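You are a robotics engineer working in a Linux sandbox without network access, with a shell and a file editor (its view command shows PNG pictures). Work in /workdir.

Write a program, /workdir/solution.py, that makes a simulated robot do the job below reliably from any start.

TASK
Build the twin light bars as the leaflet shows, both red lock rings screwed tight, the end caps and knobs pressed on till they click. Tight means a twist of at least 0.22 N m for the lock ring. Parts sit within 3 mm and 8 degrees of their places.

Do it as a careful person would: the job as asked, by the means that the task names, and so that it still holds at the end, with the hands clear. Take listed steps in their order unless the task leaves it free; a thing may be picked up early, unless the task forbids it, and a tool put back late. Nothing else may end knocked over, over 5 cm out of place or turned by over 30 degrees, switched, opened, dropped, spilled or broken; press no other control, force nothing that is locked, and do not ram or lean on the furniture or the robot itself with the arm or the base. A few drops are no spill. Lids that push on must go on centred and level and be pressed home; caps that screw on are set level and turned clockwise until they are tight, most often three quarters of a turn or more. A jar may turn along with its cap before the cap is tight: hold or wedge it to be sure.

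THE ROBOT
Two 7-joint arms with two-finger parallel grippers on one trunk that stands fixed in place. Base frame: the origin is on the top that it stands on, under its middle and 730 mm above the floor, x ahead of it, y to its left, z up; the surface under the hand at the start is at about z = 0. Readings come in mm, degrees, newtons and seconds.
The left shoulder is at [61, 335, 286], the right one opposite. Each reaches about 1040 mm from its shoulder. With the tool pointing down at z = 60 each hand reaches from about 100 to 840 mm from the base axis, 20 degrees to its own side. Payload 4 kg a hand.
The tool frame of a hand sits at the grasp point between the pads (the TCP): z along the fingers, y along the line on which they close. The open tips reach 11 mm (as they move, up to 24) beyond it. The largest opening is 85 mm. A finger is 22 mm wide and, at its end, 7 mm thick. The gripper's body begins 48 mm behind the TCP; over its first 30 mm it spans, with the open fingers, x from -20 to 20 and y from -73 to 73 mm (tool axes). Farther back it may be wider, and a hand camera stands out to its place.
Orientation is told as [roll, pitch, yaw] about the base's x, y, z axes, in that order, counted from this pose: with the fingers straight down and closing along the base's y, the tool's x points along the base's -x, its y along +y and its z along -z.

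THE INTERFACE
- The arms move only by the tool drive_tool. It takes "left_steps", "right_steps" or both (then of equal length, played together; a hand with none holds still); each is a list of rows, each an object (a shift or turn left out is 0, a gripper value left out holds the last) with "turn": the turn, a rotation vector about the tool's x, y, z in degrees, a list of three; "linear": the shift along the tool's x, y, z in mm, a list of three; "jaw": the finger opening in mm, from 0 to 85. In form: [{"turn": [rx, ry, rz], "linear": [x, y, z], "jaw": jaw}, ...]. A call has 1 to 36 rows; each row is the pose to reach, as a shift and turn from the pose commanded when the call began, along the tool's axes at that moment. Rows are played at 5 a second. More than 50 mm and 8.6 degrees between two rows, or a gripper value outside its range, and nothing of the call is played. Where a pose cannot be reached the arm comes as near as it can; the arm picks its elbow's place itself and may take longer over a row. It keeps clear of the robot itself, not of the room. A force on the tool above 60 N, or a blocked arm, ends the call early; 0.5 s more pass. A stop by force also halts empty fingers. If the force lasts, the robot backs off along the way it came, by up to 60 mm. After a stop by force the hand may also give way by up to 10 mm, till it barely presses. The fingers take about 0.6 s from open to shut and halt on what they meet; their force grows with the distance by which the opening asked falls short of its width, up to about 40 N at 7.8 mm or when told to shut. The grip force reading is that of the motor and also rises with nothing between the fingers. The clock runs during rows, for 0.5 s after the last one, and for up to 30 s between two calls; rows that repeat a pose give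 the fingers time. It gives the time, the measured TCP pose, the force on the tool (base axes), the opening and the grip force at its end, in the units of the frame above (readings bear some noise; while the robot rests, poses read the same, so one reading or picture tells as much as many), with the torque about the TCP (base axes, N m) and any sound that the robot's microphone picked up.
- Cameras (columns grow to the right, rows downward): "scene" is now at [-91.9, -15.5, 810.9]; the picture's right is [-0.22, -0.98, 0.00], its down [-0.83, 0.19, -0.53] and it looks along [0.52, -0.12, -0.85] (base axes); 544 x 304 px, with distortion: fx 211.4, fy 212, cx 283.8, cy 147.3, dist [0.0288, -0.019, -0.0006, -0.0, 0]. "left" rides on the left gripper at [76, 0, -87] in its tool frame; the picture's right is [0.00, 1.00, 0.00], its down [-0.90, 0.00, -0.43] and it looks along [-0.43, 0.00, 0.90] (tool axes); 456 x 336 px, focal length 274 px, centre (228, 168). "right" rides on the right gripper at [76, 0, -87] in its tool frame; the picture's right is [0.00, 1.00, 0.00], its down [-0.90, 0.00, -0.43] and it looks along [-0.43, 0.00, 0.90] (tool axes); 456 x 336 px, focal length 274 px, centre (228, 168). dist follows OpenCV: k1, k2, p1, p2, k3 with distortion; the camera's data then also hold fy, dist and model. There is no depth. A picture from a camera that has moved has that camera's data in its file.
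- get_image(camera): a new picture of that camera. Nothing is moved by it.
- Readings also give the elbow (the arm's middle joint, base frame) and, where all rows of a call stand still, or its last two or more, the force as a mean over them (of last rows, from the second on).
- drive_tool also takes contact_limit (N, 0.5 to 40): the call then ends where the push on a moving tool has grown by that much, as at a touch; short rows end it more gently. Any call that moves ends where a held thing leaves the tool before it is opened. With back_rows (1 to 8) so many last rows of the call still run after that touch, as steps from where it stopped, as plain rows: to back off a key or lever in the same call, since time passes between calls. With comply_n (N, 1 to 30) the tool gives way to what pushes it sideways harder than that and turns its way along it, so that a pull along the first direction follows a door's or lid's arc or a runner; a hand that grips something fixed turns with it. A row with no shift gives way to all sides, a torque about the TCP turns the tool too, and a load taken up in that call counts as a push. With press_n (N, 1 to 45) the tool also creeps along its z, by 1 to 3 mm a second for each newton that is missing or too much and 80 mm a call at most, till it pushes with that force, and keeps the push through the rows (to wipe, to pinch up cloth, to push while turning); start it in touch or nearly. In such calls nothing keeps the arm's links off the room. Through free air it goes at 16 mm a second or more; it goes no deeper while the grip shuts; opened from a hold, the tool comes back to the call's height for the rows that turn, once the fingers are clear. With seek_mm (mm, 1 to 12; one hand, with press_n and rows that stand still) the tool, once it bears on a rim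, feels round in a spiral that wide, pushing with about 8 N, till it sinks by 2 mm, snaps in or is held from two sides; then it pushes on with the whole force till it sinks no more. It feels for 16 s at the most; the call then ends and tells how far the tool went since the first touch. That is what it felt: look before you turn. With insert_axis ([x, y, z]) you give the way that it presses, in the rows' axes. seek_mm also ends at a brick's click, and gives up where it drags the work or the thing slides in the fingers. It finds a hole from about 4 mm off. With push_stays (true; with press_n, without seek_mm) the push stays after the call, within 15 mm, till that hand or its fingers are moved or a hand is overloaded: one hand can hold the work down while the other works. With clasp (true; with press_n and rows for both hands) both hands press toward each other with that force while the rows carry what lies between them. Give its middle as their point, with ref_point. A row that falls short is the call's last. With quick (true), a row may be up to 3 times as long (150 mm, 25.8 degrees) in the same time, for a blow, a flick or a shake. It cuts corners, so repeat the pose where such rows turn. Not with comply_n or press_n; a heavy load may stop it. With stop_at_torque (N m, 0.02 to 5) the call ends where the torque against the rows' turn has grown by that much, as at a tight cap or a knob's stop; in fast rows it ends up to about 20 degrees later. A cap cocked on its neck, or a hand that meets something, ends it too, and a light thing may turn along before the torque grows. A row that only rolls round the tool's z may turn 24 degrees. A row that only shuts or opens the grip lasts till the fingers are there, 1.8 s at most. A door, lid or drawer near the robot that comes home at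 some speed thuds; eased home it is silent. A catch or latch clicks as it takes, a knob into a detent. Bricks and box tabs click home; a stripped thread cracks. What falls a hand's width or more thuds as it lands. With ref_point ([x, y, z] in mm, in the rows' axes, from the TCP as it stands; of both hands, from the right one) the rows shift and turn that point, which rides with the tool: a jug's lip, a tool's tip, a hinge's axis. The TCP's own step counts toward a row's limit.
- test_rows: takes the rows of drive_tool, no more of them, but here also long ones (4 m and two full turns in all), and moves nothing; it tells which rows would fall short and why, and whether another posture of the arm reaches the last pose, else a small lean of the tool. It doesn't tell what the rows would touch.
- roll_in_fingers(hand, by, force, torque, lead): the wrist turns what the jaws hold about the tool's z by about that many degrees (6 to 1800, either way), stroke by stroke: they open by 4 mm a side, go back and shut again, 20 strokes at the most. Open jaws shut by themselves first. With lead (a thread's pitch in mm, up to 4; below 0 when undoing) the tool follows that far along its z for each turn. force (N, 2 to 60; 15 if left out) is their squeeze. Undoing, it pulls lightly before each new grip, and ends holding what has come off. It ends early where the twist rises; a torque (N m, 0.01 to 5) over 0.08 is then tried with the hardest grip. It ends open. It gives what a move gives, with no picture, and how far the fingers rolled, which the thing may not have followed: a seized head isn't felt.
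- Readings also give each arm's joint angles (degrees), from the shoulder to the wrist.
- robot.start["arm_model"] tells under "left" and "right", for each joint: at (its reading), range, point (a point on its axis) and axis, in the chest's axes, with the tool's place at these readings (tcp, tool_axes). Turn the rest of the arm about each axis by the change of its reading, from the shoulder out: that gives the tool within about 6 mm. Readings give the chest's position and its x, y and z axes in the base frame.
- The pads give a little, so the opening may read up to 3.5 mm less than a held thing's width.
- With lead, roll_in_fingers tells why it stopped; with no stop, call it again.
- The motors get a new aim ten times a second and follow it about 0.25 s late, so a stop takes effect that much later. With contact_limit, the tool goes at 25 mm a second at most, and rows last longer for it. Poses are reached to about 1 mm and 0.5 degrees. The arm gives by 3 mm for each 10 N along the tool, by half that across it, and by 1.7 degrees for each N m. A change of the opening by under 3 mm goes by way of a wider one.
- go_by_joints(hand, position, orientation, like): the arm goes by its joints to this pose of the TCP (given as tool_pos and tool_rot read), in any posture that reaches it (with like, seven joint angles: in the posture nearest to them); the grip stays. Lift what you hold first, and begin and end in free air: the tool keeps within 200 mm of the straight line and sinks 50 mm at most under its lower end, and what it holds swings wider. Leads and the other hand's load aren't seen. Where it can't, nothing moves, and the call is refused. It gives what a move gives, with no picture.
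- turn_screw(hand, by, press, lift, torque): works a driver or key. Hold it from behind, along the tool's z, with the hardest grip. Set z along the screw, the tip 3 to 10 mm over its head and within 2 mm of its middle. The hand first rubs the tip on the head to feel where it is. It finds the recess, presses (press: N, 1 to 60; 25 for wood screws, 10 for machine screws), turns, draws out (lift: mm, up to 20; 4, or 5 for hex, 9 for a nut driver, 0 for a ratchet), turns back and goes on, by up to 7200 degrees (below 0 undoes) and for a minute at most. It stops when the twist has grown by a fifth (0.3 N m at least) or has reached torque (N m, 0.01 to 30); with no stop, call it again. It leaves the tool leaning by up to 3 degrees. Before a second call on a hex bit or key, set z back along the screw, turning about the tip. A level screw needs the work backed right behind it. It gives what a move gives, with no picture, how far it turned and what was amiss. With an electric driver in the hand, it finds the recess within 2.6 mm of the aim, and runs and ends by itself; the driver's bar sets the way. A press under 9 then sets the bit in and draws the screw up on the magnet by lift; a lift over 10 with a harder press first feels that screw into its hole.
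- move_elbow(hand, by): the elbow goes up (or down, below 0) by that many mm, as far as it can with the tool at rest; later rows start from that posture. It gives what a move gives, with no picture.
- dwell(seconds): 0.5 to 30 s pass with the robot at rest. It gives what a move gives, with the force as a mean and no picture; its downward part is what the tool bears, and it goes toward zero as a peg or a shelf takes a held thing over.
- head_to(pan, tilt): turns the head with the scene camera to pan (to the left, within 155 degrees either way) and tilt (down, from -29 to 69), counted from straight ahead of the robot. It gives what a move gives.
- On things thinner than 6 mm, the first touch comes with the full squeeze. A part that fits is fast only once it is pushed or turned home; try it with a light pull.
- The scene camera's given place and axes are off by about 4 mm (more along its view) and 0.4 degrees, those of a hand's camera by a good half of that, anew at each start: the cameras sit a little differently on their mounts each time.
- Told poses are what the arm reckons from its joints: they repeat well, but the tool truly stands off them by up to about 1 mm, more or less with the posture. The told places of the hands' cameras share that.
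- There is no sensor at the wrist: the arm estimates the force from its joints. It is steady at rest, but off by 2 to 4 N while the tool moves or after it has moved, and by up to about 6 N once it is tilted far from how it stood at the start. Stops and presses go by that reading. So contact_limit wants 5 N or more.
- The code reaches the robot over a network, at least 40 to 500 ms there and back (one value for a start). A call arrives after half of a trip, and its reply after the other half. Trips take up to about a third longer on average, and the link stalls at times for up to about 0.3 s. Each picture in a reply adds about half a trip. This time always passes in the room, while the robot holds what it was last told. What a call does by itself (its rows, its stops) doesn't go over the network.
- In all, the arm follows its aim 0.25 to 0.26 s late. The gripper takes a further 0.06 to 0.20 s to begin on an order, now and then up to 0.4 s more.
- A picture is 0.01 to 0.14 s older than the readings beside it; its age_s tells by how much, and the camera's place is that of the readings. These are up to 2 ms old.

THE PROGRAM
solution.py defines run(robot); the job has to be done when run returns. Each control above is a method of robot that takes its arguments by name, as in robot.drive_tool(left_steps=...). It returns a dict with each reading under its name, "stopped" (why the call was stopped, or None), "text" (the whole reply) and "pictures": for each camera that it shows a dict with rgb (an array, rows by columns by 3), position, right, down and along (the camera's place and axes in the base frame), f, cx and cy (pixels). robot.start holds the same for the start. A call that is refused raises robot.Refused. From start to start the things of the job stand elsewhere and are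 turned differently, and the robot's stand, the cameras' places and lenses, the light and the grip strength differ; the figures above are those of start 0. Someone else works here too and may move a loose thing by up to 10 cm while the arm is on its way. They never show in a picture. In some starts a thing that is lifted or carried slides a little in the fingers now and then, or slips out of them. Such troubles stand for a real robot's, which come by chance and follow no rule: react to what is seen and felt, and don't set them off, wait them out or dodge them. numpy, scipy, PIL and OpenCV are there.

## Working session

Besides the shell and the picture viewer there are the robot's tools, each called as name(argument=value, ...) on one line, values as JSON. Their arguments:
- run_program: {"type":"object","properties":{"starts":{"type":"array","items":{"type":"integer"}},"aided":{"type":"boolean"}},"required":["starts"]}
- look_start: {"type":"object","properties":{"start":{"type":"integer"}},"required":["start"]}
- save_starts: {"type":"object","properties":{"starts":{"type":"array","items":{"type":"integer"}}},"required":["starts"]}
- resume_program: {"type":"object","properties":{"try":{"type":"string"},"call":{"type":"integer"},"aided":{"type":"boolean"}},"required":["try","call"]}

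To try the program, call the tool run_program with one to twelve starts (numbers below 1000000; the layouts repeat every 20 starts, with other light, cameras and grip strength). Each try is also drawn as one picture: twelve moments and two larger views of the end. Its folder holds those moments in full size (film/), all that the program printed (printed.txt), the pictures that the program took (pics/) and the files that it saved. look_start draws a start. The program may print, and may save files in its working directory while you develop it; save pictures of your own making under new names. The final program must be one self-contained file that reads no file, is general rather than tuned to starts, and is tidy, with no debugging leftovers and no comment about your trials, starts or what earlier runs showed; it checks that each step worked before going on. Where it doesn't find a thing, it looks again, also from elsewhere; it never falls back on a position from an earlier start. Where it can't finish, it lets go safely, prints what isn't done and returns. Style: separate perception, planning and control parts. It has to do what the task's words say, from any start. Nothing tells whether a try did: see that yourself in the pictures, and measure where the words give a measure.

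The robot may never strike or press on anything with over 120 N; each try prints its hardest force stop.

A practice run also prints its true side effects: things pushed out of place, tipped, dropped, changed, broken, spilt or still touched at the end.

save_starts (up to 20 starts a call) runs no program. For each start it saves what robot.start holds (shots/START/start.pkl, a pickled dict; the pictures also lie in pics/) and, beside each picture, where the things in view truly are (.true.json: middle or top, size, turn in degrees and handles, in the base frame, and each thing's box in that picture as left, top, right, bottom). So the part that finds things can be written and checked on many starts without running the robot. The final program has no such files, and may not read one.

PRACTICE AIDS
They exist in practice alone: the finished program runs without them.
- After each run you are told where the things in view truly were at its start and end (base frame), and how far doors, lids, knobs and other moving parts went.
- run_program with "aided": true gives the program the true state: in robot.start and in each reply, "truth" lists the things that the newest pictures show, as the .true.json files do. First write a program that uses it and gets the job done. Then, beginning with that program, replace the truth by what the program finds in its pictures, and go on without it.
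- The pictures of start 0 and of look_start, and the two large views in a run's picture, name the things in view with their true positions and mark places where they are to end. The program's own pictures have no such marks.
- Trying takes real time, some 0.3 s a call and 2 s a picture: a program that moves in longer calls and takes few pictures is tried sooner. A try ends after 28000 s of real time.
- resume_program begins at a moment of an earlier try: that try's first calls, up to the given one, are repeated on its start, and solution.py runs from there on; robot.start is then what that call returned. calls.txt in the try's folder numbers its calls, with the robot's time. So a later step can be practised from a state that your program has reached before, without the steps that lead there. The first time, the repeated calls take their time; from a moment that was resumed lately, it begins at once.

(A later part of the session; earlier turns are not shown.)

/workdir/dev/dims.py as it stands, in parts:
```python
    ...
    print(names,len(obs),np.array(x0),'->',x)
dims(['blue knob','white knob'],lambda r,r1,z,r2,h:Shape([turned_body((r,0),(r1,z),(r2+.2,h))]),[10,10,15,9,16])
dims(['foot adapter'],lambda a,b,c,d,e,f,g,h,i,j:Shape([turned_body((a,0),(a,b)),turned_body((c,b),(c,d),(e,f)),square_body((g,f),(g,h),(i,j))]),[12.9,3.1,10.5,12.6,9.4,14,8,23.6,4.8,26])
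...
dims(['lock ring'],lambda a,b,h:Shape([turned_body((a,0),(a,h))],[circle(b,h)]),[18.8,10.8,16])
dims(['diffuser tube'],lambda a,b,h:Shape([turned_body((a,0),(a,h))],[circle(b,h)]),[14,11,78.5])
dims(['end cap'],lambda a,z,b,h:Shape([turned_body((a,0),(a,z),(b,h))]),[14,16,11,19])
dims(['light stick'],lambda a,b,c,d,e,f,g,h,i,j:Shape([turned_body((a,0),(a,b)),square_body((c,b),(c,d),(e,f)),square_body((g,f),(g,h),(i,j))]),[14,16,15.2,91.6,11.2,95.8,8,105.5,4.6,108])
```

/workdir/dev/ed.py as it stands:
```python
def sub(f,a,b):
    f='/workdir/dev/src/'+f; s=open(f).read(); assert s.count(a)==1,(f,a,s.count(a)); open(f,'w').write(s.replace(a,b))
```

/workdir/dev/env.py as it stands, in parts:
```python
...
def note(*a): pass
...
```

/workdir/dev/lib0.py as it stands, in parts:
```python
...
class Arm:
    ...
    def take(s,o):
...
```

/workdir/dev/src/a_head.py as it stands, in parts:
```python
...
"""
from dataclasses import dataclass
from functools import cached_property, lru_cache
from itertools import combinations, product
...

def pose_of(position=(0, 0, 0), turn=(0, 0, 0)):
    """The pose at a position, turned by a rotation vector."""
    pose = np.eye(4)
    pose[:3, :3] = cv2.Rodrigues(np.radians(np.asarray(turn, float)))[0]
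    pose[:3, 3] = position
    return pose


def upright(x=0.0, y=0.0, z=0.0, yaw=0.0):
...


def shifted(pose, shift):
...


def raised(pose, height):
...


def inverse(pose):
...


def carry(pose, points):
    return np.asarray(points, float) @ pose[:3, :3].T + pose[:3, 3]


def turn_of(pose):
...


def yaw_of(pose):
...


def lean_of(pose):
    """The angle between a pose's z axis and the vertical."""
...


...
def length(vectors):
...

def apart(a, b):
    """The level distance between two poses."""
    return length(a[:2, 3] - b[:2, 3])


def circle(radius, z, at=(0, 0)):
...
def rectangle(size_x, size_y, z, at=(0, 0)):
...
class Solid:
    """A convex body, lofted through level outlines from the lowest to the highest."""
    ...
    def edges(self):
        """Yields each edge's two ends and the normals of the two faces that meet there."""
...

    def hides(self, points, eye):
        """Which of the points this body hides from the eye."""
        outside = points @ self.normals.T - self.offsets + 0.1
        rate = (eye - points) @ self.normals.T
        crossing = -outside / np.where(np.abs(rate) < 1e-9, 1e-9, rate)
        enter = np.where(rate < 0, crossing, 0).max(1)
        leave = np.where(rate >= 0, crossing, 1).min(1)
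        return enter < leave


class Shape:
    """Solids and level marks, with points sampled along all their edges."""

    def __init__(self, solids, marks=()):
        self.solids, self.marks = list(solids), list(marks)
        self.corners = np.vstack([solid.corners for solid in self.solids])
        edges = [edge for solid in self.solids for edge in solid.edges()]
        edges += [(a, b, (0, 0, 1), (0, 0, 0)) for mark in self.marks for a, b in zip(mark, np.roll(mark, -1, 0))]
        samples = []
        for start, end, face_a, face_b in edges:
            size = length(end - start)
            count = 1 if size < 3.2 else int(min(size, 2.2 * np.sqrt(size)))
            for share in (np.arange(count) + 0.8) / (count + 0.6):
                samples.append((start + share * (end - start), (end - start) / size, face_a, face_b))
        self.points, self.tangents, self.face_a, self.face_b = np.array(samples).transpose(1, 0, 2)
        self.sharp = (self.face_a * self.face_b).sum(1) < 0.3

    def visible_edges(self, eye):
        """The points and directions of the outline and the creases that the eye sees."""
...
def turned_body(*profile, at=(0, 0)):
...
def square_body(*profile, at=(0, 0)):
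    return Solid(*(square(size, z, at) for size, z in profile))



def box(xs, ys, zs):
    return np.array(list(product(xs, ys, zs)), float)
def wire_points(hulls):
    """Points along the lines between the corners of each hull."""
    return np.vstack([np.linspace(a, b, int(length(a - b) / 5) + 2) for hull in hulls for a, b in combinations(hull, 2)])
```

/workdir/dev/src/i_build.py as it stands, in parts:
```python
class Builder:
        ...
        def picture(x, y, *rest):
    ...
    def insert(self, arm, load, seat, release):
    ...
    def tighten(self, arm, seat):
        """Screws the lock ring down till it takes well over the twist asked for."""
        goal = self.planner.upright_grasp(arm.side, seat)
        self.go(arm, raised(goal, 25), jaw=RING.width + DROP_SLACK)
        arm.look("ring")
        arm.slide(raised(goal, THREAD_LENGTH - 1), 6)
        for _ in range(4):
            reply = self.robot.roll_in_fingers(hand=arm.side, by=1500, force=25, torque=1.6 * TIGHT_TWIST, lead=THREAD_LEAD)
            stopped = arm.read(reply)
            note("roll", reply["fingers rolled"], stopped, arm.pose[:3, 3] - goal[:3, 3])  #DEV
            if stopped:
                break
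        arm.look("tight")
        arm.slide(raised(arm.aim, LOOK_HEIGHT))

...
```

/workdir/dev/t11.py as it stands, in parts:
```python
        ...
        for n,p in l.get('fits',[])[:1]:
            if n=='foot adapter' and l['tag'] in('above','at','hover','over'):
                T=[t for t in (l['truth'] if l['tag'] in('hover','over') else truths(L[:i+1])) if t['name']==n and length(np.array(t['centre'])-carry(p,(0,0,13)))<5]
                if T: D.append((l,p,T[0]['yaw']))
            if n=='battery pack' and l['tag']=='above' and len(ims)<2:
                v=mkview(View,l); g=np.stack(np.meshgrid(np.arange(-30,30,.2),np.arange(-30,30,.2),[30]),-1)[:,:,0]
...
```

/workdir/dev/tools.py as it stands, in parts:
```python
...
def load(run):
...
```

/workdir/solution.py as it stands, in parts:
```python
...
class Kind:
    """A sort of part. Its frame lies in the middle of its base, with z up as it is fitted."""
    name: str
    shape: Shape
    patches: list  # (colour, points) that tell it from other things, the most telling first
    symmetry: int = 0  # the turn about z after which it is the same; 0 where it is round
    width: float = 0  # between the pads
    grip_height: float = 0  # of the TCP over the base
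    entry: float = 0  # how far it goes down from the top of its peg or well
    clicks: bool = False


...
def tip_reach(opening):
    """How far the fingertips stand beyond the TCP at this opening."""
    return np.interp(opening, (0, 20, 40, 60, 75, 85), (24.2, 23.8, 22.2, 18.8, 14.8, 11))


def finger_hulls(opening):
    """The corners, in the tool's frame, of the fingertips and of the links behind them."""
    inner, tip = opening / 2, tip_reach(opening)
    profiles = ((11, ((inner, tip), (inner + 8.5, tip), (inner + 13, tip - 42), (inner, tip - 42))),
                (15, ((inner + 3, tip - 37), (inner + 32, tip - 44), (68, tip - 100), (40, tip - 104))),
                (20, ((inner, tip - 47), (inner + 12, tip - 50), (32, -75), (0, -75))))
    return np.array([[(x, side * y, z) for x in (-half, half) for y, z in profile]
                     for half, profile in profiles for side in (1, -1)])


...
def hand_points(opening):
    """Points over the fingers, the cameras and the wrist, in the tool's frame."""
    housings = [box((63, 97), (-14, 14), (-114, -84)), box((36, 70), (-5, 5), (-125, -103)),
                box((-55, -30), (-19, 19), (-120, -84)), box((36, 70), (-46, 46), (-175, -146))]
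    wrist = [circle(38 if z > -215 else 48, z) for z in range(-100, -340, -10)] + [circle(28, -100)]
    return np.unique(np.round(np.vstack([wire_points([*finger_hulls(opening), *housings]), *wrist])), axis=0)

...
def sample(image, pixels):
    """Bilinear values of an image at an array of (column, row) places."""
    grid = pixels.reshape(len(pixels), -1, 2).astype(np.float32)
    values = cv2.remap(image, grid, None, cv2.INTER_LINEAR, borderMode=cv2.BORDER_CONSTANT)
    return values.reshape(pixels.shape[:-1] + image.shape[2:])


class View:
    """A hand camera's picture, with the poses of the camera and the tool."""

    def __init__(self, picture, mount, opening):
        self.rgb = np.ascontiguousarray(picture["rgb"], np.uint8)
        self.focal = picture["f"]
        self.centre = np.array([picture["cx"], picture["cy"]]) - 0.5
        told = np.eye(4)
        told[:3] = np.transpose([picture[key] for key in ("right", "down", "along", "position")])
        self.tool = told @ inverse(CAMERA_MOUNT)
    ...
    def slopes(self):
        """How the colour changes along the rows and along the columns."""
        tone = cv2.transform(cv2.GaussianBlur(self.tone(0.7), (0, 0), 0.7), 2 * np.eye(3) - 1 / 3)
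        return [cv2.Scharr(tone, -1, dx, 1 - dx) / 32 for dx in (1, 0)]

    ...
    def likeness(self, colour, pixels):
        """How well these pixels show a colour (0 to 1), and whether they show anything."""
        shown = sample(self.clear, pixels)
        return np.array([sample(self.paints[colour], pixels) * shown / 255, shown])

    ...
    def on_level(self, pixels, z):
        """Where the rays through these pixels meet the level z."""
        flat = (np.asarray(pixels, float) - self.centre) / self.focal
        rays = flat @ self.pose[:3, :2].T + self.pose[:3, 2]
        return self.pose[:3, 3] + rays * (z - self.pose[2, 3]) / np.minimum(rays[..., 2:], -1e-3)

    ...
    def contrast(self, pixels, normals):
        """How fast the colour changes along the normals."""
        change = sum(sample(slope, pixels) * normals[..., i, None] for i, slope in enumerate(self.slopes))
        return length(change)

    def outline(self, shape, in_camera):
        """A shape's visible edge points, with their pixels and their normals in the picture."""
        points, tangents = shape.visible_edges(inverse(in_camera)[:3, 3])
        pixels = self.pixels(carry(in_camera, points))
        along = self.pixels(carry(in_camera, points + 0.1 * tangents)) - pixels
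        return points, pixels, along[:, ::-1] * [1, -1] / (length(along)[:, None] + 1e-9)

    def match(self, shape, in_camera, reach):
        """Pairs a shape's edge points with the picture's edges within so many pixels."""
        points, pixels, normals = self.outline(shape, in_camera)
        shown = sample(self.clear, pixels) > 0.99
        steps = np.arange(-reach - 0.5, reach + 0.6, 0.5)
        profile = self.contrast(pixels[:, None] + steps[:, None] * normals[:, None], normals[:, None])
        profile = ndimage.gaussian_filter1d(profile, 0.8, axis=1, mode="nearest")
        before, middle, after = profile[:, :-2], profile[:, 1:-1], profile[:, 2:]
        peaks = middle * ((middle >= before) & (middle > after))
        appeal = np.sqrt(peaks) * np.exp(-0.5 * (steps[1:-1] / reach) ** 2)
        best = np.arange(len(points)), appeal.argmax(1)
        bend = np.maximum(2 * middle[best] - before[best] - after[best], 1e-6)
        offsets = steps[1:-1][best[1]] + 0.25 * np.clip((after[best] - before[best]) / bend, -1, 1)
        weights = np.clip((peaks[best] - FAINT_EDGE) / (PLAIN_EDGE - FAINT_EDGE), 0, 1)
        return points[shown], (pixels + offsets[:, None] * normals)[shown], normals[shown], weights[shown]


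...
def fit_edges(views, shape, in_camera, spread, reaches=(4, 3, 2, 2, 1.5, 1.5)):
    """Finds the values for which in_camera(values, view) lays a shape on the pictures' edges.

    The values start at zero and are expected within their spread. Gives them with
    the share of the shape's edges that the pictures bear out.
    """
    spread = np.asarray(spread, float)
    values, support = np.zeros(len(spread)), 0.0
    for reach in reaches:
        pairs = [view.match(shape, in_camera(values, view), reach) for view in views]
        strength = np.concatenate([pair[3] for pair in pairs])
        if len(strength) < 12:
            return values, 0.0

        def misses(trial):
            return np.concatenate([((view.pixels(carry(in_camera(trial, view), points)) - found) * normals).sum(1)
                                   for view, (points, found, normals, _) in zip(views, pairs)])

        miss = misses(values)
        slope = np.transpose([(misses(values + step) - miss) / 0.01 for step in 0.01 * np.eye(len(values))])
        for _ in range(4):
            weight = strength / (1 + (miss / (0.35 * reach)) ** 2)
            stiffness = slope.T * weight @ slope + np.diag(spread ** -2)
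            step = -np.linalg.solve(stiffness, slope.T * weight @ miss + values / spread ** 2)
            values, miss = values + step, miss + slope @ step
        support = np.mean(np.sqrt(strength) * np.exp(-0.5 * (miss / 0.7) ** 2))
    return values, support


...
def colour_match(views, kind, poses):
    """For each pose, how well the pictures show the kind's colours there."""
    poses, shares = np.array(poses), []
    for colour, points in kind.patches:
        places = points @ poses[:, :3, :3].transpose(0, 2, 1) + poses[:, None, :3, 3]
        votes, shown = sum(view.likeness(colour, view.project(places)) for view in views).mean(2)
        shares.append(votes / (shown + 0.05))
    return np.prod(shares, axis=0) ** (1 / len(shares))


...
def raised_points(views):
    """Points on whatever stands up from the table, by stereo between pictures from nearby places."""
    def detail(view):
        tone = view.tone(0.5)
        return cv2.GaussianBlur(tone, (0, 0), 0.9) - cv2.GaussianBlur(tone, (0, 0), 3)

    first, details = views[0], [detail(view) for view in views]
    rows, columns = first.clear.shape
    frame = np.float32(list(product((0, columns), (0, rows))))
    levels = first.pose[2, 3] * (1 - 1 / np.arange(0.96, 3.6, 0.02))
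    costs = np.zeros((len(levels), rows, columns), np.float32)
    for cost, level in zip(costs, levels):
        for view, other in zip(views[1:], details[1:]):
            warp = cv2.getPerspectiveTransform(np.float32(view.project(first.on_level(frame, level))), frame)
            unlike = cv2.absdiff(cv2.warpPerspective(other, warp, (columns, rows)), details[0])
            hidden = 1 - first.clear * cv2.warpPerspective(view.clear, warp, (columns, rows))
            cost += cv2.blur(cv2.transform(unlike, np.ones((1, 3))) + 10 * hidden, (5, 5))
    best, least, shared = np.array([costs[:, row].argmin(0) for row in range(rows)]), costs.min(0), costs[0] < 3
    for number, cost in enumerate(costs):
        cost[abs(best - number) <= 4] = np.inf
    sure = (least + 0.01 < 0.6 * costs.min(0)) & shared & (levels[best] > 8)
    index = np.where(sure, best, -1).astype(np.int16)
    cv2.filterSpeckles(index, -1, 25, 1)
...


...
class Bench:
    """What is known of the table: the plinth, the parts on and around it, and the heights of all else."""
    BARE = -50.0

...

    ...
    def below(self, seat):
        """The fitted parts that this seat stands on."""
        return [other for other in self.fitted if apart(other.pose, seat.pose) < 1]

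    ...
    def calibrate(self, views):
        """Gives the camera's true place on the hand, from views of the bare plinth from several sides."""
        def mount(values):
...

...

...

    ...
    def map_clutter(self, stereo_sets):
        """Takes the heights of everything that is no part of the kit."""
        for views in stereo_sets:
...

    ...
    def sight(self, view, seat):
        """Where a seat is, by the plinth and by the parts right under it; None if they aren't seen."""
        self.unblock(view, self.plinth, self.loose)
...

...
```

```bash
cd /workdir/dev; cp -r src src_v1; cat > /tmp/e.py <<'E'
import sys; sys.path.insert(0,'/workdir/dev')
from ed import sub
sub('a_head.py','from dataclasses import dataclass\n','from copy import copy\nfrom dataclasses import dataclass, replace\n')
sub('a_head.py','''def apart(a, b):''','''def angle_between(a, b):
    return np.degrees(np.arccos(np.clip(((a[:3, :3] * b[:3, :3]).sum() - 1) / 2, -1, 1)))


def turned_about(point, turn):
    """The motion that turns by a rotation vector about a point."""
    return pose_of(point, turn) @ pose_of(np.negative(point))


def apart(a, b):''')
sub('a_head.py','''    return np.asarray(points, float) @ pose[:3, :3].T + pose[:3, 3]
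''','''    """Points given in a pose's frame, or in those of a stack of poses, in the frame outside."""
    return np.asarray(points, float) @ np.swapaxes(pose[..., :3, :3], -1, -2) + (
        pose[:3, 3] if pose.ndim == 2 else pose[:, None, :3, 3])
''')
sub('a_head.py','''    def hides(self, points, eye):''','''    def contains(self, points):
        return (points @ self.normals.T < self.offsets).all(-1)

    def hides(self, points, eye):''')
sub('a_head.py','''    """Solids and level marks, with points sampled along all their edges."""

    def __init__(self, solids, marks=()):''','''    """Solids and flat marks, with points sampled along all their edges.

    A mark shows from the side from which it runs anticlockwise. An edge shows
    within the outline where its faces meet at the crease angle or more.
    """

    def __init__(self, solids, marks=(), crease=72):''')
sub('a_head.py','''        edges += [(a, b, (0, 0, 1), (0, 0, 0)) for mark in self.marks for a, b in zip(mark, np.roll(mark, -1, 0))]
''','''        for mark in self.marks:
            face = np.cross(mark[1] - mark[0], mark[2] - mark[1])
            edges += [(a, b, face, (0, 0, 0)) for a, b in zip(mark, np.roll(mark, -1, 0))]
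''')
sub('a_head.py','.sum(1) < 0.3','.sum(1) < np.cos(np.radians(crease))')
sub('a_head.py','''size, z in profile))



''','''size, z in profile))


''')
sub('a_head.py','''    return np.vstack([np.linspace(a, b, int(length(a - b) / 5) + 2) for hull in hulls for a, b in combinations(hull, 2)])''','''    pairs = [pair for hull in hulls for pair in combinations(hull, 2)]
    return np.vstack([np.linspace(a, b, int(length(a - b) / 5) + 2) for a, b in pairs])''')
E
python3 /tmp/e.py
cat > src/b_kit.py <<'E'


@dataclass(eq=False)
class Kind:
    """A sort of part. Its frame lies in the middle of its base, with z up as it is fitted."""
    name: str
    shape: Shape
    patches: list  # (colour, points) that tell it from other things, the most telling first
    clarity: float  # the score that it reaches at least where it is plainly seen
    symmetry: int = 0  # the turn about z after which it is the same; 0 where it is round
    width: float = 0  # between the pads, in the usual grip
    grip_height: float = 0  # of the TCP over the base, in the usual grip
    holds: tuple = ()  # (height, yaw, width) of all places where it can be pinched across its axis
    entry: float = 0  # how far it goes down from the top of its peg or well
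    clicks: bool = False

    @property
    def height(self):
        return self.shape.corners[:, 2].max()

    @property
    def middle(self):
        return np.array([0, 0, self.height / 2])

    @property
    def anchor(self):
        """The middle of its most telling patch."""
        return self.patches[0][1].mean(0)

    @property
    def extent(self):
        """How far it reaches from its anchor."""
        return length(self.shape.corners - self.anchor).max()


def dots(radius, *heights, at=(0, 0)):
    return np.vstack([circle(1, z) * (radius, radius, 1) + (*at, 0) for z in heights])


STUDS = ((-95, 0), (95, 0))
BLUE_SHAFT, WHITE_SHAFT, WELL = (-28, -25), (28, -25), (0, 17)
DECK = 28
PEG = Shape([square_body((7.8, 14), (7.8, 23.6), (5.2, 26))], crease=15)

PLINTH = Kind(
    "plinth",
    Shape([Solid(rectangle(259, 89.2, 1.4), rectangle(259, 89.2, 26.7), rectangle(256.4, 86.6, DECK))]
          + [turned_body((13.65, DECK), (13.65, 39.8), at=at) for at in STUDS]
          + [square_body((5.9, 39.8), (5.9, 45.3), (3.6, 47), at=at) for at in STUDS]
          + [turned_body((3, DECK), (3, 37.5), (2, 39), at=at) for at in (BLUE_SHAFT, WHITE_SHAFT)],
          [circle(12.7, DECK, BLUE_SHAFT), circle(12.7, DECK, WHITE_SHAFT), rectangle(56.6, 36.6, DECK, WELL)]),
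    [("blue", dots(8, DECK, at=BLUE_SHAFT))]
    + [("dark", dots(3, DECK, at=corner[:2])) for corner in rectangle(236, 68, DECK)]
    + [("pale", dots(8, DECK, at=WHITE_SHAFT))],
    clarity=0.2, symmetry=360)
BATTERY = Kind(
    "battery pack",
    Shape([Solid(rectangle(51, 31, 0), rectangle(56, 36, 2.8), rectangle(56, 36, 28.7), rectangle(53.4, 33.4, 30))],
          [rectangle(2.5, 20, 30, (x, 0)) for x in (-10, 10)]),
    [("yellow", box((-24, -15, 15, 24), (-14, 0, 14), (4, 26)))],
    clarity=0.55, symmetry=360, width=36, grip_height=41, entry=16,
    holds=tuple((z, yaw, 56 if yaw % 180 else 36) for z in (8, 15, 22) for yaw in (0, 90, 180, 270)))
WHITE_KNOB = Kind(
    "white knob",
    Shape([turned_body((9.9, 0), (9.9, 14.8), (8.8, 16))], [circle(3.1, 0)[::-1]]),
    [("white", dots(5, 12))],
    clarity=0.48, width=19.6, grip_height=27, entry=10, clicks=True, holds=((1.5, 0, 19.6), (14.5, 0, 19.6)))
BLUE_KNOB = replace(WHITE_KNOB, name="blue knob", patches=[("blue", dots(7, 3, 13))], clarity=0.58)
ADAPTER = Kind(
    "foot adapter",
    Shape([turned_body((12.9, 0), (12.9, 3.1)), turned_body((10.5, 3.1), (10.5, 12.6), (9.4, 14)), *PEG.solids]),
    [("brass", dots(2.5, 18, 23)), ("pale", dots(9, 12))],
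    clarity=0.4, symmetry=90, width=20.8, grip_height=28.5, entry=7, holds=((3, 0, 25.8),))
RING = Kind(
    "lock ring",
    Shape([turned_body((18.8, 0), (18.8, 16))], [circle(10.8, 16), circle(13.8, 0)[::-1]]),
    [("red", dots(16, 3, 13))],
    clarity=0.48, width=37.6, grip_height=25, entry=35, holds=((1, 0, 37.6), (8, 0, 37.6), (15, 0, 37.6)))
STICK = Kind(
    "light stick",
    Shape([turned_body((14, 0), (14, 16)), square_body((15.2, 16), (15.2, 91.6), (11.2, 95.8)),
           square_body((7.8, 95.8), (7.8, 105.6), (5.2, 108))]),
    [("brass", dots(2.5, 103)), ("black", dots(11, 11)), ("pale", dots(5, 35, 75))],
    clarity=0.36, symmetry=90, width=15.2, grip_height=95, entry=12, holds=((8, 0, 28), (55, 0, 15.2), (80, 0, 15.2)))
TUBE = Kind(
    "diffuser tube",
    Shape([turned_body((14, 0), (14, 78.5))], [circle(11, 78.5), circle(11, 0)[::-1]]),
    [("sky", dots(12, *np.linspace(3, 75.5, 6))[::2])],
    clarity=0.45, width=27.6, grip_height=75, entry=92, holds=((15, 0, 27.6), (39, 0, 27.6), (63, 0, 27.6)))
CAP = Kind(
    "end cap",
    Shape([turned_body((14, 0), (14, 16), (11, 19))], [circle(5.7, 0)[::-1]]),
    [("black", dots(10, 4, 14))],
    clarity=0.55, width=27.6, grip_height=27, entry=12, clicks=True, holds=((1, 0, 27.6), (8, 0, 27.6), (15, 0, 27.6)))
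KINDS = (STICK, TUBE, BATTERY, RING, ADAPTER, CAP, BLUE_KNOB, WHITE_KNOB)


@dataclass(eq=False)
class Part:
    kind: Kind
    pose: np.ndarray

    def placed(self, pose):
        return Part(self.kind, pose @ self.pose)

    def hulls(self):
        return [carry(self.pose, solid.corners) for solid in self.kind.shape.solids]

    @property
    def middle(self):
        return carry(self.pose, self.kind.middle)

    @property
    def points(self):
        return carry(self.pose, self.kind.shape.points)

    @property
    def stands(self):
        """Whether it is upright on the table."""
        return lean_of(self.pose) < 9 and abs(self.pose[2, 3]) < 3.5


@dataclass(eq=False)
class Load(Part):
    """A part in the fingers, with its pose in the tool's frame and its width between the pads."""
    width: float


# Every part in its place on the plinth, in the leaflet's order.
TOWER = ((ADAPTER, 40), (RING, 31.2), (STICK, 54), (TUBE, 70), (STICK, 150), (TUBE, 166), (CAP, 246))
SEATS = ([Part(BATTERY, upright(*WELL, 12.3)), Part(WHITE_KNOB, upright(*WHITE_SHAFT, 29)),
          Part(BLUE_KNOB, upright(*BLUE_SHAFT, 29))] + [Part(kind, upright(*at, z)) for kind, z in TOWER for at in STUDS])
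THREAD_LENGTH, THREAD_LEAD, TIGHT_TWIST = 5.6, 2.0, 0.22

DOWN = np.diag([-1.0, 1, -1, 1])
CAMERA_MOUNT = pose_of((75.7, 0, -86.7), (0, -25.49, 0)) @ upright(yaw=90)
WIDE_OPEN = 85


def tip_reach(opening):
    """How far the fingertips stand beyond the TCP at this opening."""
    return np.interp(opening, (0, 20, 40, 60, 75, 85), (24.2, 23.8, 22.2, 18.8, 14.8, 11))


@lru_cache
def finger_hulls(opening):
    """The corners, in the tool's frame, of the fingertips and of the links behind them."""
    inner, tip = min(opening, WIDE_OPEN) / 2, tip_reach(opening)
    profiles = ((11, ((inner, tip), (inner + 8.5, tip), (inner + 13, tip - 42), (inner, tip - 42))),
                (15, ((inner + 3, tip - 37), (inner + 32, tip - 44), (68, tip - 100), (40, tip - 104))),
                (20, ((inner, tip - 47), (inner + 12, tip - 50), (32, -75), (0, -75))))
    return np.array([[(x, side * y, z) for x in (-half, half) for y, z in profile]
                     for half, profile in profiles for side in (1, -1)])


@lru_cache
def hand_points(opening):
    """Points over the fingers, the cameras and the wrist, in the tool's frame."""
    housings = [box((63, 97), (-14, 14), (-114, -84)), box((36, 70), (-5, 5), (-125, -103)),
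                box((-55, -30), (-19, 19), (-120, -84)), box((36, 70), (-46, 46), (-175, -146))]
    wrist = [circle(38 if z > -215 else 48, z) for z in range(-100, -340, -10)] + [circle(28, -100)]
    return np.unique(np.round(np.vstack([wire_points([*finger_hulls(opening), *housings]), *wrist])), axis=0)
E
cat > src/c_fit.py <<'E'


# =============================================================================
# Perception
# =============================================================================

# Each colour's bounds, as logarithms, in brightness, brightness over the surroundings, red over green, green over blue.
COLOURS = {
    "red": ((-3, -3, 0.55, 0.1), (1, 3, 1.4, 0.6)),
    "yellow": ((-3, -3, 0.1, 0.5), (1, 3, 0.32, 1.3)),
    "brass": ((-1.3, -3, 0.03, 0.18), (1, 3, 0.3, 0.9)),
    "blue": ((-3, -3, -0.8, -0.9), (1, 3, -0.25, -0.33)),
    "sky": ((-3, -3, -0.25, -0.3), (1, 3, -0.06, -0.06)),
    "dark": ((-4, -3, -0.1, -0.12), (-0.42, 0.3, 0.1, 0.1)),
    "black": ((-4, -3, -0.1, -0.12), (-0.42, -0.1, 0.1, 0.1)),
    "white": ((-0.5, 0.06, -0.06, -0.06), (2, 3, 0.06, 0.08)),
    "pale": ((-0.55, -3, -0.08, -0.1), (2, 3, 0.1, 0.22)),
}
COLOUR_BLUR = (0.2, 0.08, 0.05, 0.08)
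FAINT_EDGE, PLAIN_EDGE = 0.02, 0.12


def sample(image, pixels):
    """Bilinear values of an image at an array of (column, row) places."""
    grid = pixels.reshape(len(pixels), -1, 2).astype(np.float32)
    values = cv2.remap(image, grid, None, cv2.INTER_LINEAR, borderMode=cv2.BORDER_CONSTANT)
    return values.reshape(pixels.shape[:-1] + image.shape[2:])


class View:
    """A hand camera's picture, with the poses of the camera and the tool."""

    def __init__(self, picture, mount, opening):
        self.rgb = np.ascontiguousarray(picture["rgb"], np.uint8)
        self.focal = picture["f"]
        self.centre = np.array([picture["cx"], picture["cy"]]) - 0.5
        told = np.eye(4)
        told[:3] = np.transpose([picture[key] for key in ("right", "down", "along", "position")])
        self.tool = told @ inverse(CAMERA_MOUNT)
        self.pose = self.tool @ mount
        self.clear = np.zeros(self.rgb.shape[:2], np.float32)
        self.clear[3:-3, 3:-3] = 1
        self.clear[self.silhouette(carry(self.tool, finger_hulls(opening)), 2)] = 0
        self.cache = {}

    def tone(self, gamma):
        return (self.rgb / np.float32(np.percentile(self.rgb[::3, ::3], 70))) ** gamma

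    def detail(self):
        """The picture without its broad shades."""
        tone = self.tone(0.5)
        return cv2.GaussianBlur(tone, (0, 0), 0.9) - cv2.GaussianBlur(tone, (0, 0), 3)

    def slopes(self):
        """How the colour changes along the rows and along the columns."""
        if "slopes" not in self.cache:
            tone = cv2.transform(cv2.GaussianBlur(self.tone(0.7), (0, 0), 0.7), 2 * np.eye(3) - 1 / 3)
            self.cache["slopes"] = [cv2.Scharr(tone, -1, dx, 1 - dx) / 32 for dx in (1, 0)]
        return self.cache["slopes"]

    def tints(self):
        """The picture in the terms of COLOURS, with the table taken as grey."""
        grey = cv2.transform(self.rgb, np.full((1, 3), 1 / 3))
        low, high = np.percentile(grey[::3, ::3], (55, 90))
        table = np.float32(np.median(self.rgb[(grey >= low) & (grey <= high)], axis=0))
        red, green, blue = cv2.split(np.log(cv2.GaussianBlur(self.rgb / table, (0, 0), 0.7) + 0.05))
        around = cv2.medianBlur(grey, 2 * int(28 * self.focal / max(self.pose[2, 3], 80)) + 1)
        bright = (red + green + blue) / 3
        return bright, bright - np.log(around / table.mean() + 0.05), red - green, green - blue

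    def paint(self, colour):
        """How well each pixel shows a colour, from 0 to 255."""
        if colour not in self.cache:
            tints = self.tints()
            for name, bounds in COLOURS.items():
                within = [np.minimum(tint - low, high - tint) / blur
                          for tint, low, high, blur in zip(tints, *bounds, COLOUR_BLUR)]
                self.cache[name] = np.uint8(255 * np.clip(np.min(within, axis=0) + 0.5, 0, 1))
        return self.cache[colour]

    def likeness(self, colour, pixels):
        """How well these pixels show a colour (0 to 1), and whether they show anything."""
        shown = sample(self.clear, pixels)
        return np.array([sample(self.paint(colour), pixels) * shown / 255, shown])

    def pixels(self, in_camera):
        return self.centre + self.focal * in_camera[..., :2] / np.maximum(in_camera[..., 2:], 5)

    def project(self, points):
        return self.pixels(carry(inverse(self.pose), points))

    def on_level(self, pixels, z):
        """Where the rays through these pixels meet the level z."""
        flat = (np.asarray(pixels, float) - self.centre) / self.focal
        rays = flat @ self.pose[:3, :2].T + self.pose[:3, 2]
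        return self.pose[:3, 3] + rays * (z - self.pose[2, 3]) / np.minimum(rays[..., 2:], -1e-3)

    def borrow(self, other, image, z):
        """An image of another view as this view would see it if everything lay at the level z."""
        size = self.clear.shape[::-1]
        frame = np.float32(list(product((0, size[0]), (0, size[1]))))
        warp = cv2.getPerspectiveTransform(np.float32(other.project(self.on_level(frame, z))), frame)
        return cv2.warpPerspective(image, warp, size)

    def silhouette(self, hulls, margin):
        mask = np.zeros(self.rgb.shape[:2], np.uint8)
        for corners in hulls:
            outline = cv2.convexHull(np.round(self.project(corners) * 8).astype(np.int32))
            cv2.fillConvexPoly(mask, outline, 1, shift=3)
        return cv2.dilate(mask, np.ones((2 * margin + 1,) * 2, np.uint8)) > 0

    def without(self, hulls, margin=2):
        """This view, with what these bodies hide left out."""
        view = copy(self)
        view.clear = self.clear * ~self.silhouette(hulls, margin)
        return view

    def changed_since(self, earlier):
        """This view, with colours only where it differs from an earlier one from the same place."""
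        now, then = self.detail(), self.borrow(earlier, earlier.detail(), DECK)
        unlike, busy = (cv2.blur(np.abs(image).sum(2), (5, 5)) for image in (now - then, then))
        changed = cv2.dilate(np.uint8(unlike > 0.05 + 0.6 * busy), np.ones((11, 11), np.uint8))
        view = copy(self)
        view.cache = {colour: self.paint(colour) * changed for colour in COLOURS}
        return view

    def contrast(self, pixels, normals):
        """How fast the colour changes along the normals."""
        return length(sum(sample(slope, pixels) * normals[..., i, None] for i, slope in enumerate(self.slopes())))

    def outline(self, shape, in_camera):
        """A shape's visible edge points, with their pixels and their normals in the picture."""
        points, tangents = shape.visible_edges(inverse(in_camera)[:3, 3])
        pixels = self.pixels(carry(in_camera, points))
        along = self.pixels(carry(in_camera, points + 0.1 * tangents)) - pixels
        return points, pixels, along[:, ::-1] * [1, -1] / (length(along)[:, None] + 1e-9)

    def match(self, shape, in_camera, reach):
        """Pairs a shape's edge points with the picture's edges within so many pixels."""
        points, pixels, normals = self.outline(shape, in_camera)
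        shown = sample(self.clear, pixels) > 0.99
        steps = np.arange(-reach - 0.5, reach + 0.6, 0.5)
        profile = self.contrast(pixels[:, None] + steps[:, None] * normals[:, None], normals[:, None])
        profile = ndimage.gaussian_filter1d(profile, 0.8, axis=1, mode="nearest")
        before, middle, after = profile[:, :-2], profile[:, 1:-1], profile[:, 2:]
        peaks = middle * ((middle >= before) & (middle > after))
        appeal = np.sqrt(peaks) * np.exp(-0.5 * (steps[1:-1] / reach) ** 2)
        best = np.arange(len(points)), appeal.argmax(1)
        bend = np.maximum(2 * middle[best] - before[best] - after[best], 1e-6)
        offsets = steps[1:-1][best[1]] + 0.25 * np.clip((after[best] - before[best]) / bend, -1, 1)
        weights = np.clip((peaks[best] - FAINT_EDGE) / (PLAIN_EDGE - FAINT_EDGE), 0, 1)
        return points[shown], (pixels + offsets[:, None] * normals)[shown], normals[shown], weights[shown]


@dataclass
class Fit:
    """How a shape lies on the edges of some pictures."""
    values: np.ndarray = None
    support: float = 0.0  # the share of its edge points that the pictures bear out
    count: int = 0  # of its edge points in the pictures
    pose: np.ndarray = None
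    colour: float = 1.0  # how well the pictures show its colours there

    @property
    def score(self):
        return self.support * np.sqrt(self.colour)

    @property
    def evidence(self):
        """Grows with each edge that is borne out, so that a hole that is seen counts."""
        return (self.support - 0.35) * self.count * np.sqrt(self.colour)


def fit_edges(views, shape, in_camera, spread, reaches=(4, 3, 2, 2, 1.5, 1.5)):
    """Finds the values for which in_camera(values, view) lays a shape on the pictures' edges.

    The values start at zero and are expected within their spread.
    """
    spread = np.asarray(spread, float)
    values = np.zeros(len(spread))
    for reach in reaches:
        pairs = [view.match(shape, in_camera(values, view), reach) for view in views]
        strength = np.concatenate([[]] + [pair[3] for pair in pairs])
        if len(strength) < 12:
            return Fit(values)

        def misses(trial):
            return np.concatenate([((view.pixels(carry(in_camera(trial, view), points)) - found) * normals).sum(1)
                                   for view, (points, found, normals, _) in zip(views, pairs)])

        miss = misses(values)
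        slope = np.transpose([(misses(values + step) - miss) / 0.01 for step in 0.01 * np.eye(len(values))])
        for _ in range(4):
            weight = strength / (1 + (miss / (0.35 * reach)) ** 2)
            stiffness = slope.T * weight @ slope + np.diag(spread ** -2)
            step = -np.linalg.solve(stiffness, slope.T * weight @ miss + values / spread ** 2)
            values, miss = values + step, miss + slope @ step
    return Fit(values, np.mean(np.sqrt(strength) * np.exp(-0.5 * (miss / 0.7) ** 2)), len(strength))


def fit_pose(views, shape, pose, spread, pivot=None, **options):
    """Refines a pose along and about those axes of a pivot frame (its own if none is given) that have a spread."""
    pivot = pose if pivot is None else pivot
    spread, in_pivot = np.asarray(spread, float), inverse(pivot) @ pose
    axes = np.eye(6)[spread > 0]

    def moved(values):
        change = values @ axes
        return pivot @ pose_of(change[:3], change[3:]) @ in_pivot

    fit = fit_edges(views, shape, lambda values, view: inverse(view.pose) @ moved(values), spread[spread > 0], **options)
    return replace(fit, pose=moved(fit.values))
E
cat > src/d_find.py <<'E'


CELL = 2.5
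CORNER = np.array([-60.0, -620])
GRID = CORNER + CELL * np.indices((336, 496)).transpose(1, 2, 0)
NUDGES = np.array(list(product(range(-12, 13, 2), range(-12, 13, 2), [0])))
LEVELS = (8, 16, 26, 36, 48, 62, 80, 103, 132)


def likely_spots(views, patch, levels, grid=GRID):
    """The places where the pictures agree on a lone patch of a colour, from the best down."""
    colour, points = patch
    size = np.clip(length(points[:, :2] - points[:, :2].mean(0)).mean(), 3, 15) / CELL
    scores = []
    for z in levels:
        level = np.dstack([grid, np.full(grid.shape[:2], z)])
        votes, shown = sum(view.likeness(colour, view.project(level)) for view in views)
        share = votes / (shown + 0.5)
        scores.append(cv2.GaussianBlur(share, (0, 0), size) - cv2.GaussianBlur(share, (0, 0), 3 * size))
    score = np.max(scores, axis=0)
    peaks = (score == ndimage.maximum_filter(score, 7)) & (score > 0.02)
    spots = np.c_[grid[peaks], np.take(levels, np.argmax(scores, axis=0)[peaks])]
    return list(spots[np.argsort(-score[peaks])])


def colour_match(views, kind, poses):
    """For each pose, how well the pictures show the kind's colours there."""
    shares = []
    for colour, points in kind.patches:
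        places = carry(np.array(poses), points)
        votes, shown = sum(view.likeness(colour, view.project(places)) for view in views).mean(2)
        shares.append((votes + 0.001) / (shown + 0.05))
    return np.prod(shares, axis=0) ** (1 / len(shares))


def showing(views, part, share=0.5):
    """The views that show at least this share of a part."""
    return [view for view in views if sample(view.clear, view.project(part.points)).mean() >= share]


def fit_part(views, part, spread, reaches):
    """Refines a part's pose along the base's axes and about its middle, and weighs its colours there."""
    fit = fit_pose(views, part.kind.shape, part.pose, spread, pose_of(part.middle), reaches=reaches)
    return replace(fit, colour=colour_match(views, part.kind, [fit.pose])[0]) if views else fit


def guesses(views, part, yaws):
    """Poses near a part's, shifted on the level and turned by one of the yaws, that show its colours."""
    kind = part.kind
    poses = np.array([turned_about(carry(part.pose, kind.anchor), (0, 0, yaw)) @ part.pose for yaw in yaws])
    best = poses[colour_match(views, kind, poses).argmax()]
    matches = colour_match(views, kind, [shifted(best, nudge) for nudge in NUDGES])
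    if matches.max() < 0.25:
        return []
    poses = shifted(poses, NUDGES[matches > 0.95 * matches.max()].mean(0))
    matches = colour_match(views, kind, poses)
    starts = np.roll(np.arange(len(poses)), -matches.argmax())[::1 if kind.extent > 150 else 8]
    return list(poses[starts[matches[starts] >= 0.7 * matches.max()]])


def settle(views, part, play=360):
    """Fits a part as it rests, near where it is thought to be and with its yaw within the play."""
    period = min(part.kind.symmetry if part.stands else 360, play)
    poses = [part.pose] + guesses(views, part, np.arange(-period / 2, period / 2 + 0.1, 3))
    views = showing(views, Part(part.kind, poses[-1]))
    spread = (3, 3, 0, 0, 0, 10 if period else 0)
    return max((fit_part(views, Part(part.kind, pose), spread, (5, 3, 2, 2)) for pose in poses), key=lambda fit: fit.score)


def search(views, kind, count):
    """Fits of a kind standing on the table, from the best down."""
    spots = likely_spots(views, kind.patches[0], kind.anchor[2:])[:count + 6]
    return sorted((settle(views, Part(kind, pose_of(spot - kind.anchor))) for spot in spots), key=lambda fit: -fit.score)


@lru_cache
def tumbled(kind):
    """All ways in which a part may lie, with its anchor at the origin."""
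    rolls = (0, 90) if kind.symmetry == 360 else (0,)
    return np.array([upright(yaw=yaw) @ pose_of(turn=(0, tilt, 0)) @ upright(yaw=roll) @ pose_of(-kind.anchor)
                     for yaw, tilt, roll in product(np.arange(0, 360, 7.5), np.arange(0, 181, 7.5), rolls)])


def tumbled_guesses(views, kind, spot):
    """Unlike poses in any orientation that show a kind's colours around a spot, from the likeliest down."""
    poses = shifted(tumbled(kind), spot)
    for stride in (10, 10, 6, 4, 4):
        nudges = stride * np.vstack([np.eye(3), -np.eye(3), np.zeros(3)])
        matches = np.array([colour_match(views, kind, shifted(poses, nudge)) for nudge in nudges])
        pulls = (matches / matches.max(0)) ** 20
        poses[:, :3, 3] += (pulls / pulls.sum(0)).T @ nudges
        poses[:, 2, 3] = np.maximum(poses[:, 2, 3], -(poses[:, 2, :3] @ kind.shape.corners.T).min(1))
    lies_flat = np.abs(np.sin(2 * np.arccos(poses[:, 2, 2].clip(-1, 1)))) < 0.1
    rank = colour_match(views, kind, poses) * (1 + 0.1 * lies_flat)
    landmarks = carry(poses, kind.shape.corners if kind.symmetry == 360 else box([0], [0], (-kind.extent, kind.extent)))
    chosen, least = [], max(0.7 * rank.max(), 0.2)
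    while len(chosen) < 30 and rank.max() > least:
        chosen.append(rank.argmax())
        rank[length(landmarks - landmarks[chosen[-1]]).max(1) < 9] = 0
    return poses[chosen]


def fit_tumbled(views, kind, poses):
    """Fits a part freely from each of the poses, then tries the best of them the other ways up."""
    def best_of(starts):
        fits = [fit_part(views, Part(kind, pose), (4, 4, 4, 10, 10, 10), (6, 4, 3, 2, 2, 1.5)) for pose in starts]
        return max(fits, key=lambda fit: fit.evidence)

    pose = best_of(poses).pose
    return best_of([pose @ turned_about(kind.middle, (turn, 0, 0)) for turn in (0, 90, 180, 270)])


def raised_points(views):
    """Points on whatever stands up from the table, by stereo between pictures from nearby places."""
    first, details = views[0], [view.detail() for view in views]
    levels = first.pose[2, 3] * (1 - 1 / np.arange(0.96, 3.6, 0.02))
    costs = np.zeros((len(levels), *first.clear.shape), np.float32)
    for cost, level in zip(costs, levels):
        for view, detail in zip(views[1:], details[1:]):
            unlike = cv2.absdiff(first.borrow(view, detail, level), details[0])
            hidden = 1 - first.clear * first.borrow(view, view.clear, level)
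            cost += cv2.blur(cv2.transform(unlike, np.ones((1, 3))) + 10 * hidden, (5, 5))
    best = np.array([row.argmin(0) for row in costs.swapaxes(0, 1)])
    least, shared = costs.min(0), costs[0] < 3
    for number, cost in enumerate(costs):
        cost[abs(best - number) <= 4] = np.inf
    sure = (least + 0.01 < 0.6 * costs.min(0)) & shared & (levels[best] > 8)
    index = np.where(sure, best, -1).astype(np.int16)
    cv2.filterSpeckles(index, -1, 25, 1)
    return first.on_level(np.argwhere(index >= 0)[:, ::-1], levels[index[index >= 0]][:, None])


def shows_label(view, battery):
    """Whether a dark line of print runs along the battery's side that faces -y."""
    side = carry(battery, np.stack(np.meshgrid(np.arange(-20, 21), [-18], np.arange(10, 27, 0.5)), -1)[0])
    profile = np.log(sample(view.rgb, view.project(side))[..., 1].mean(0) + 1)
    above, below = np.maximum.accumulate(profile[::-1])[::-1], np.maximum.accumulate(profile)
    note("label", round((np.minimum(above, below) - profile).max(), 2))  #DEV
    return (np.minimum(above, below) - profile).max() > 0.05


def fit_load(view, load):
    """Fits a part between the pads: where it was gripped, unless it plainly has slid."""
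    pads = view.tool @ pose_of((0, 0, 15))

    def fit(slide, spread):
        return fit_pose([view], load.kind.shape, view.tool @ slide @ load.pose, spread, pads)

    steady = fit(np.eye(4), (1, 0, 0.3, 0, 0.2, 0))
    slides = product((0, -6, 6), (0, -6, 6), (0, -8, 8)) if steady.support < load.kind.clarity + 0.15 else [(0, 0, 0)]
    slid = max((fit(pose_of((x, 0, z)) @ turned_about((0, 0, 15), (0, turn, 0)), (3, 0, 3, 0, 5, 0))
                for x, z, turn in slides), key=lambda fit: fit.support)
    note("held", *[((inverse(view.tool) @ f.pose - load.pose)[[0, 2], 3], round(turn_of(inverse(view.tool) @ f.pose @ inverse(load.pose))[1], 1), round(f.support, 2)) for f in (steady, slid)], "SLID" * bool(slid.support > steady.support + 0.15))  #DEV
    return slid if slid.support > steady.support + 0.15 else steady
E
cat > src/e_depth.py <<'E'


def cells_of(points):
    cells = np.round((points[..., :2] - CORNER) / CELL).astype(np.int32)
    return np.clip(cells, 0, np.array(GRID.shape[:2]) - 1)


def disc(radius):
    reach = int(radius / CELL)
    return np.uint8(length(np.indices((2 * reach + 1,) * 2).T - reach) <= reach + 0.3)


def stamp(heights, hull, height):
    """Sets the cells under a convex hull to a height."""
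    cv2.fillConvexPoly(heights, cv2.convexHull(np.int32(cells_of(hull)[:, ::-1])), float(height))


def hulls_of(parts):
    return [hull for part in parts for hull in part.hulls()]


def shape_of(parts):
    shapes = [part.kind.shape.placed(part.pose) for part in parts]
    return sum(shapes[1:], shapes[0])


def unblocked(view, target, others):
    """A view without whatever of the others stands between the camera and the target."""
    points = (0.8 * target.points + 0.2 * target.middle)[::3]
    hulls = []
    for other in others:
        local = inverse(other.pose)
        hulls += [carry(other.pose, solid.corners) for solid in other.kind.shape.solids
                  if other is not target and solid.hides(carry(local, points), carry(local, view.pose[:3, 3])).any()]
    return view.without(hulls)


class Bench:
    """What is known of the table: the plinth, the parts on and around it, and the heights of all else."""
    BARE = -50.0

    def __init__(self):
        self.plinth = None
        self.fitted, self.loose = [], []
        self.clutter = np.full(GRID.shape[:2], self.BARE, np.float32)
        self.work_area = np.zeros(GRID.shape[:2], np.uint8)
        self.last_seen = {}

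    def built(self):
        return [self.plinth] + [seat.placed(self.plinth.pose) for seat in self.fitted] if self.plinth else []

    def known(self):
        return self.built() + self.loose

    def assembly(self):
        """The plinth and everything that is fitted to it, as one part."""
        return Part(replace(PLINTH, shape=shape_of([Part(PLINTH, np.eye(4))] + self.fitted)), self.plinth.pose)

    def below(self, seat):
        """The fitted parts that this seat stands on."""
        return [other for other in self.fitted if apart(other.pose, seat.pose) < 1]

    def lacking(self, kind):
        """How many parts of a kind are neither fitted nor known to be loose."""
        return sum(part.kind is kind for part in SEATS) - sum(part.kind is kind for part in self.fitted + self.loose)

    def forget(self, part):
        """Takes a part off the list of the loose ones, and keeps its place as one to look for it."""
        self.last_seen[part.kind] = part.middle
        if part in self.loose:
            self.loose.remove(part)

    # ---- From views of the whole table

    def find_plinth(self, rounds):
        """Finds the bare plinth in the best of some rounds of pictures, and tells whether it did."""
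        best = max([Fit()] + [fit for views in rounds for fit in search(views, PLINTH, 0)], key=lambda fit: fit.score)
        note("plinth found", round(best.score, 2))  #DEV
        self.plinth = Part(PLINTH, best.pose) if best.score > PLINTH.clarity else None
        return self.plinth is not None

    def calibrate(self, views):
        """Gives the camera's true place on the hand, from views of the bare plinth from several sides."""
        def mount(values):
            return CAMERA_MOUNT @ pose_of(values[:3], values[3:6])

        def plinth(values):
            return self.plinth.pose @ upright(values[6], values[7], 0, values[8])

        fit = fit_edges(views, PLINTH.shape, lambda values, view: inverse(view.tool @ mount(values)) @ plinth(values),
                        (3, 3, 4, 0.5, 0.5, 0.5, 5, 5, 3), reaches=(8, 8, 6, 4, 3, 2, 2, 1.5, 1.5))
        note("mount", fit.values, round(fit.support, 2))  #DEV
        if fit.support < 0.5:
            return None
        self.plinth.pose = plinth(fit.values)
        return mount(fit.values)

    def take_stock(self, views):
        """Finds the parts that stand on the table, the tall ones first as they may hide the others."""
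        self.loose = []
        for kind in KINDS:
            for fit in search([view.without(hulls_of(self.known()), 1) for view in views], kind, self.lacking(kind)):
                if fit.score > 0.25: note("found" if self.lacking(kind) and fit.score > kind.clarity else "spare", kind.name, fit.pose[:3, 3], round(fit.score, 2))  #DEV
                alone = all(apart(fit.pose, part.pose) > 18 for part in self.loose)
                if self.lacking(kind) and fit.score > kind.clarity and alone:
                    self.loose.append(Part(kind, fit.pose))
        stamp(self.work_area, np.vstack(hulls_of(self.known())), 1)

    def map_clutter(self, rounds):
        """Takes the heights of everything that is no part of the kit."""
        for first, *others in zip(*rounds):
            points = raised_points([first.without(hulls_of(self.known()), 6), *others])
            np.maximum.at(self.clutter, tuple(cells_of(points).T), points[:, 2])
        self.clutter = cv2.morphologyEx(self.clutter, cv2.MORPH_CLOSE, disc(20))

    def review(self, views):
        """Follows the plinth if it was moved, and forgets the loose parts that are no longer in their places."""
        whole = self.assembly()
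        fit = settle(views, whole, play=12)
        if fit.score < 2 * PLINTH.clarity:
            fit = max([fit] + search(views, whole.kind, 0), key=lambda fit: fit.score)
        note("review plinth", fit.pose[:2, 3] - whole.pose[:2, 3], round(fit.score, 2))  #DEV
        if fit.score > 1.5 * PLINTH.clarity:
            self.plinth.pose = fit.pose
        for part in list(self.loose):
            seeing = [unblocked(view, part, self.known()) for view in showing(views, part)]
            fit = fit_part(seeing, part, (1, 1, 0, 0, 0, 0), (3, 2, 2))
            if fit.score < 0.85 * part.kind.clarity or not part.stands:
                note("review gone", part.kind.name, part.pose[:3, 3], round(fit.score, 2))  #DEV
                self.forget(part)

    def suspects(self, views, first_views, kind):
        """Places to look closely for a missing part: where its colours have appeared, and where it may stand."""
        views = [view.without(hulls_of(self.known()[1:]), 1) for view in views]
        changes = [view.changed_since(first) for view, first in zip(views, first_views)]
        rankings = [likely_spots(changes, patch, LEVELS) for patch in kind.patches if patch[0] != "pale"]
        spots = [spots[rank] for rank in range(self.lacking(kind) + 2) for spots in rankings if rank < len(spots)]
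        spots += [Part(kind, fit.pose).middle for fit in search(views, kind, 0) if fit.score > 0.7 * kind.clarity]
        spots += [self.last_seen.get(kind, self.plinth.middle) * (1, 1, 0) + (0, 0, 20), self.plinth.middle + (0, 0, 25)]
        note("suspects", kind.name, *np.round(spots).astype(int))  #DEV
        return [spot for i, spot in enumerate(spots) if all(length(spot - other) > 30 for other in spots[:i])]

    # ---- From close views

    def overlap(self, part):
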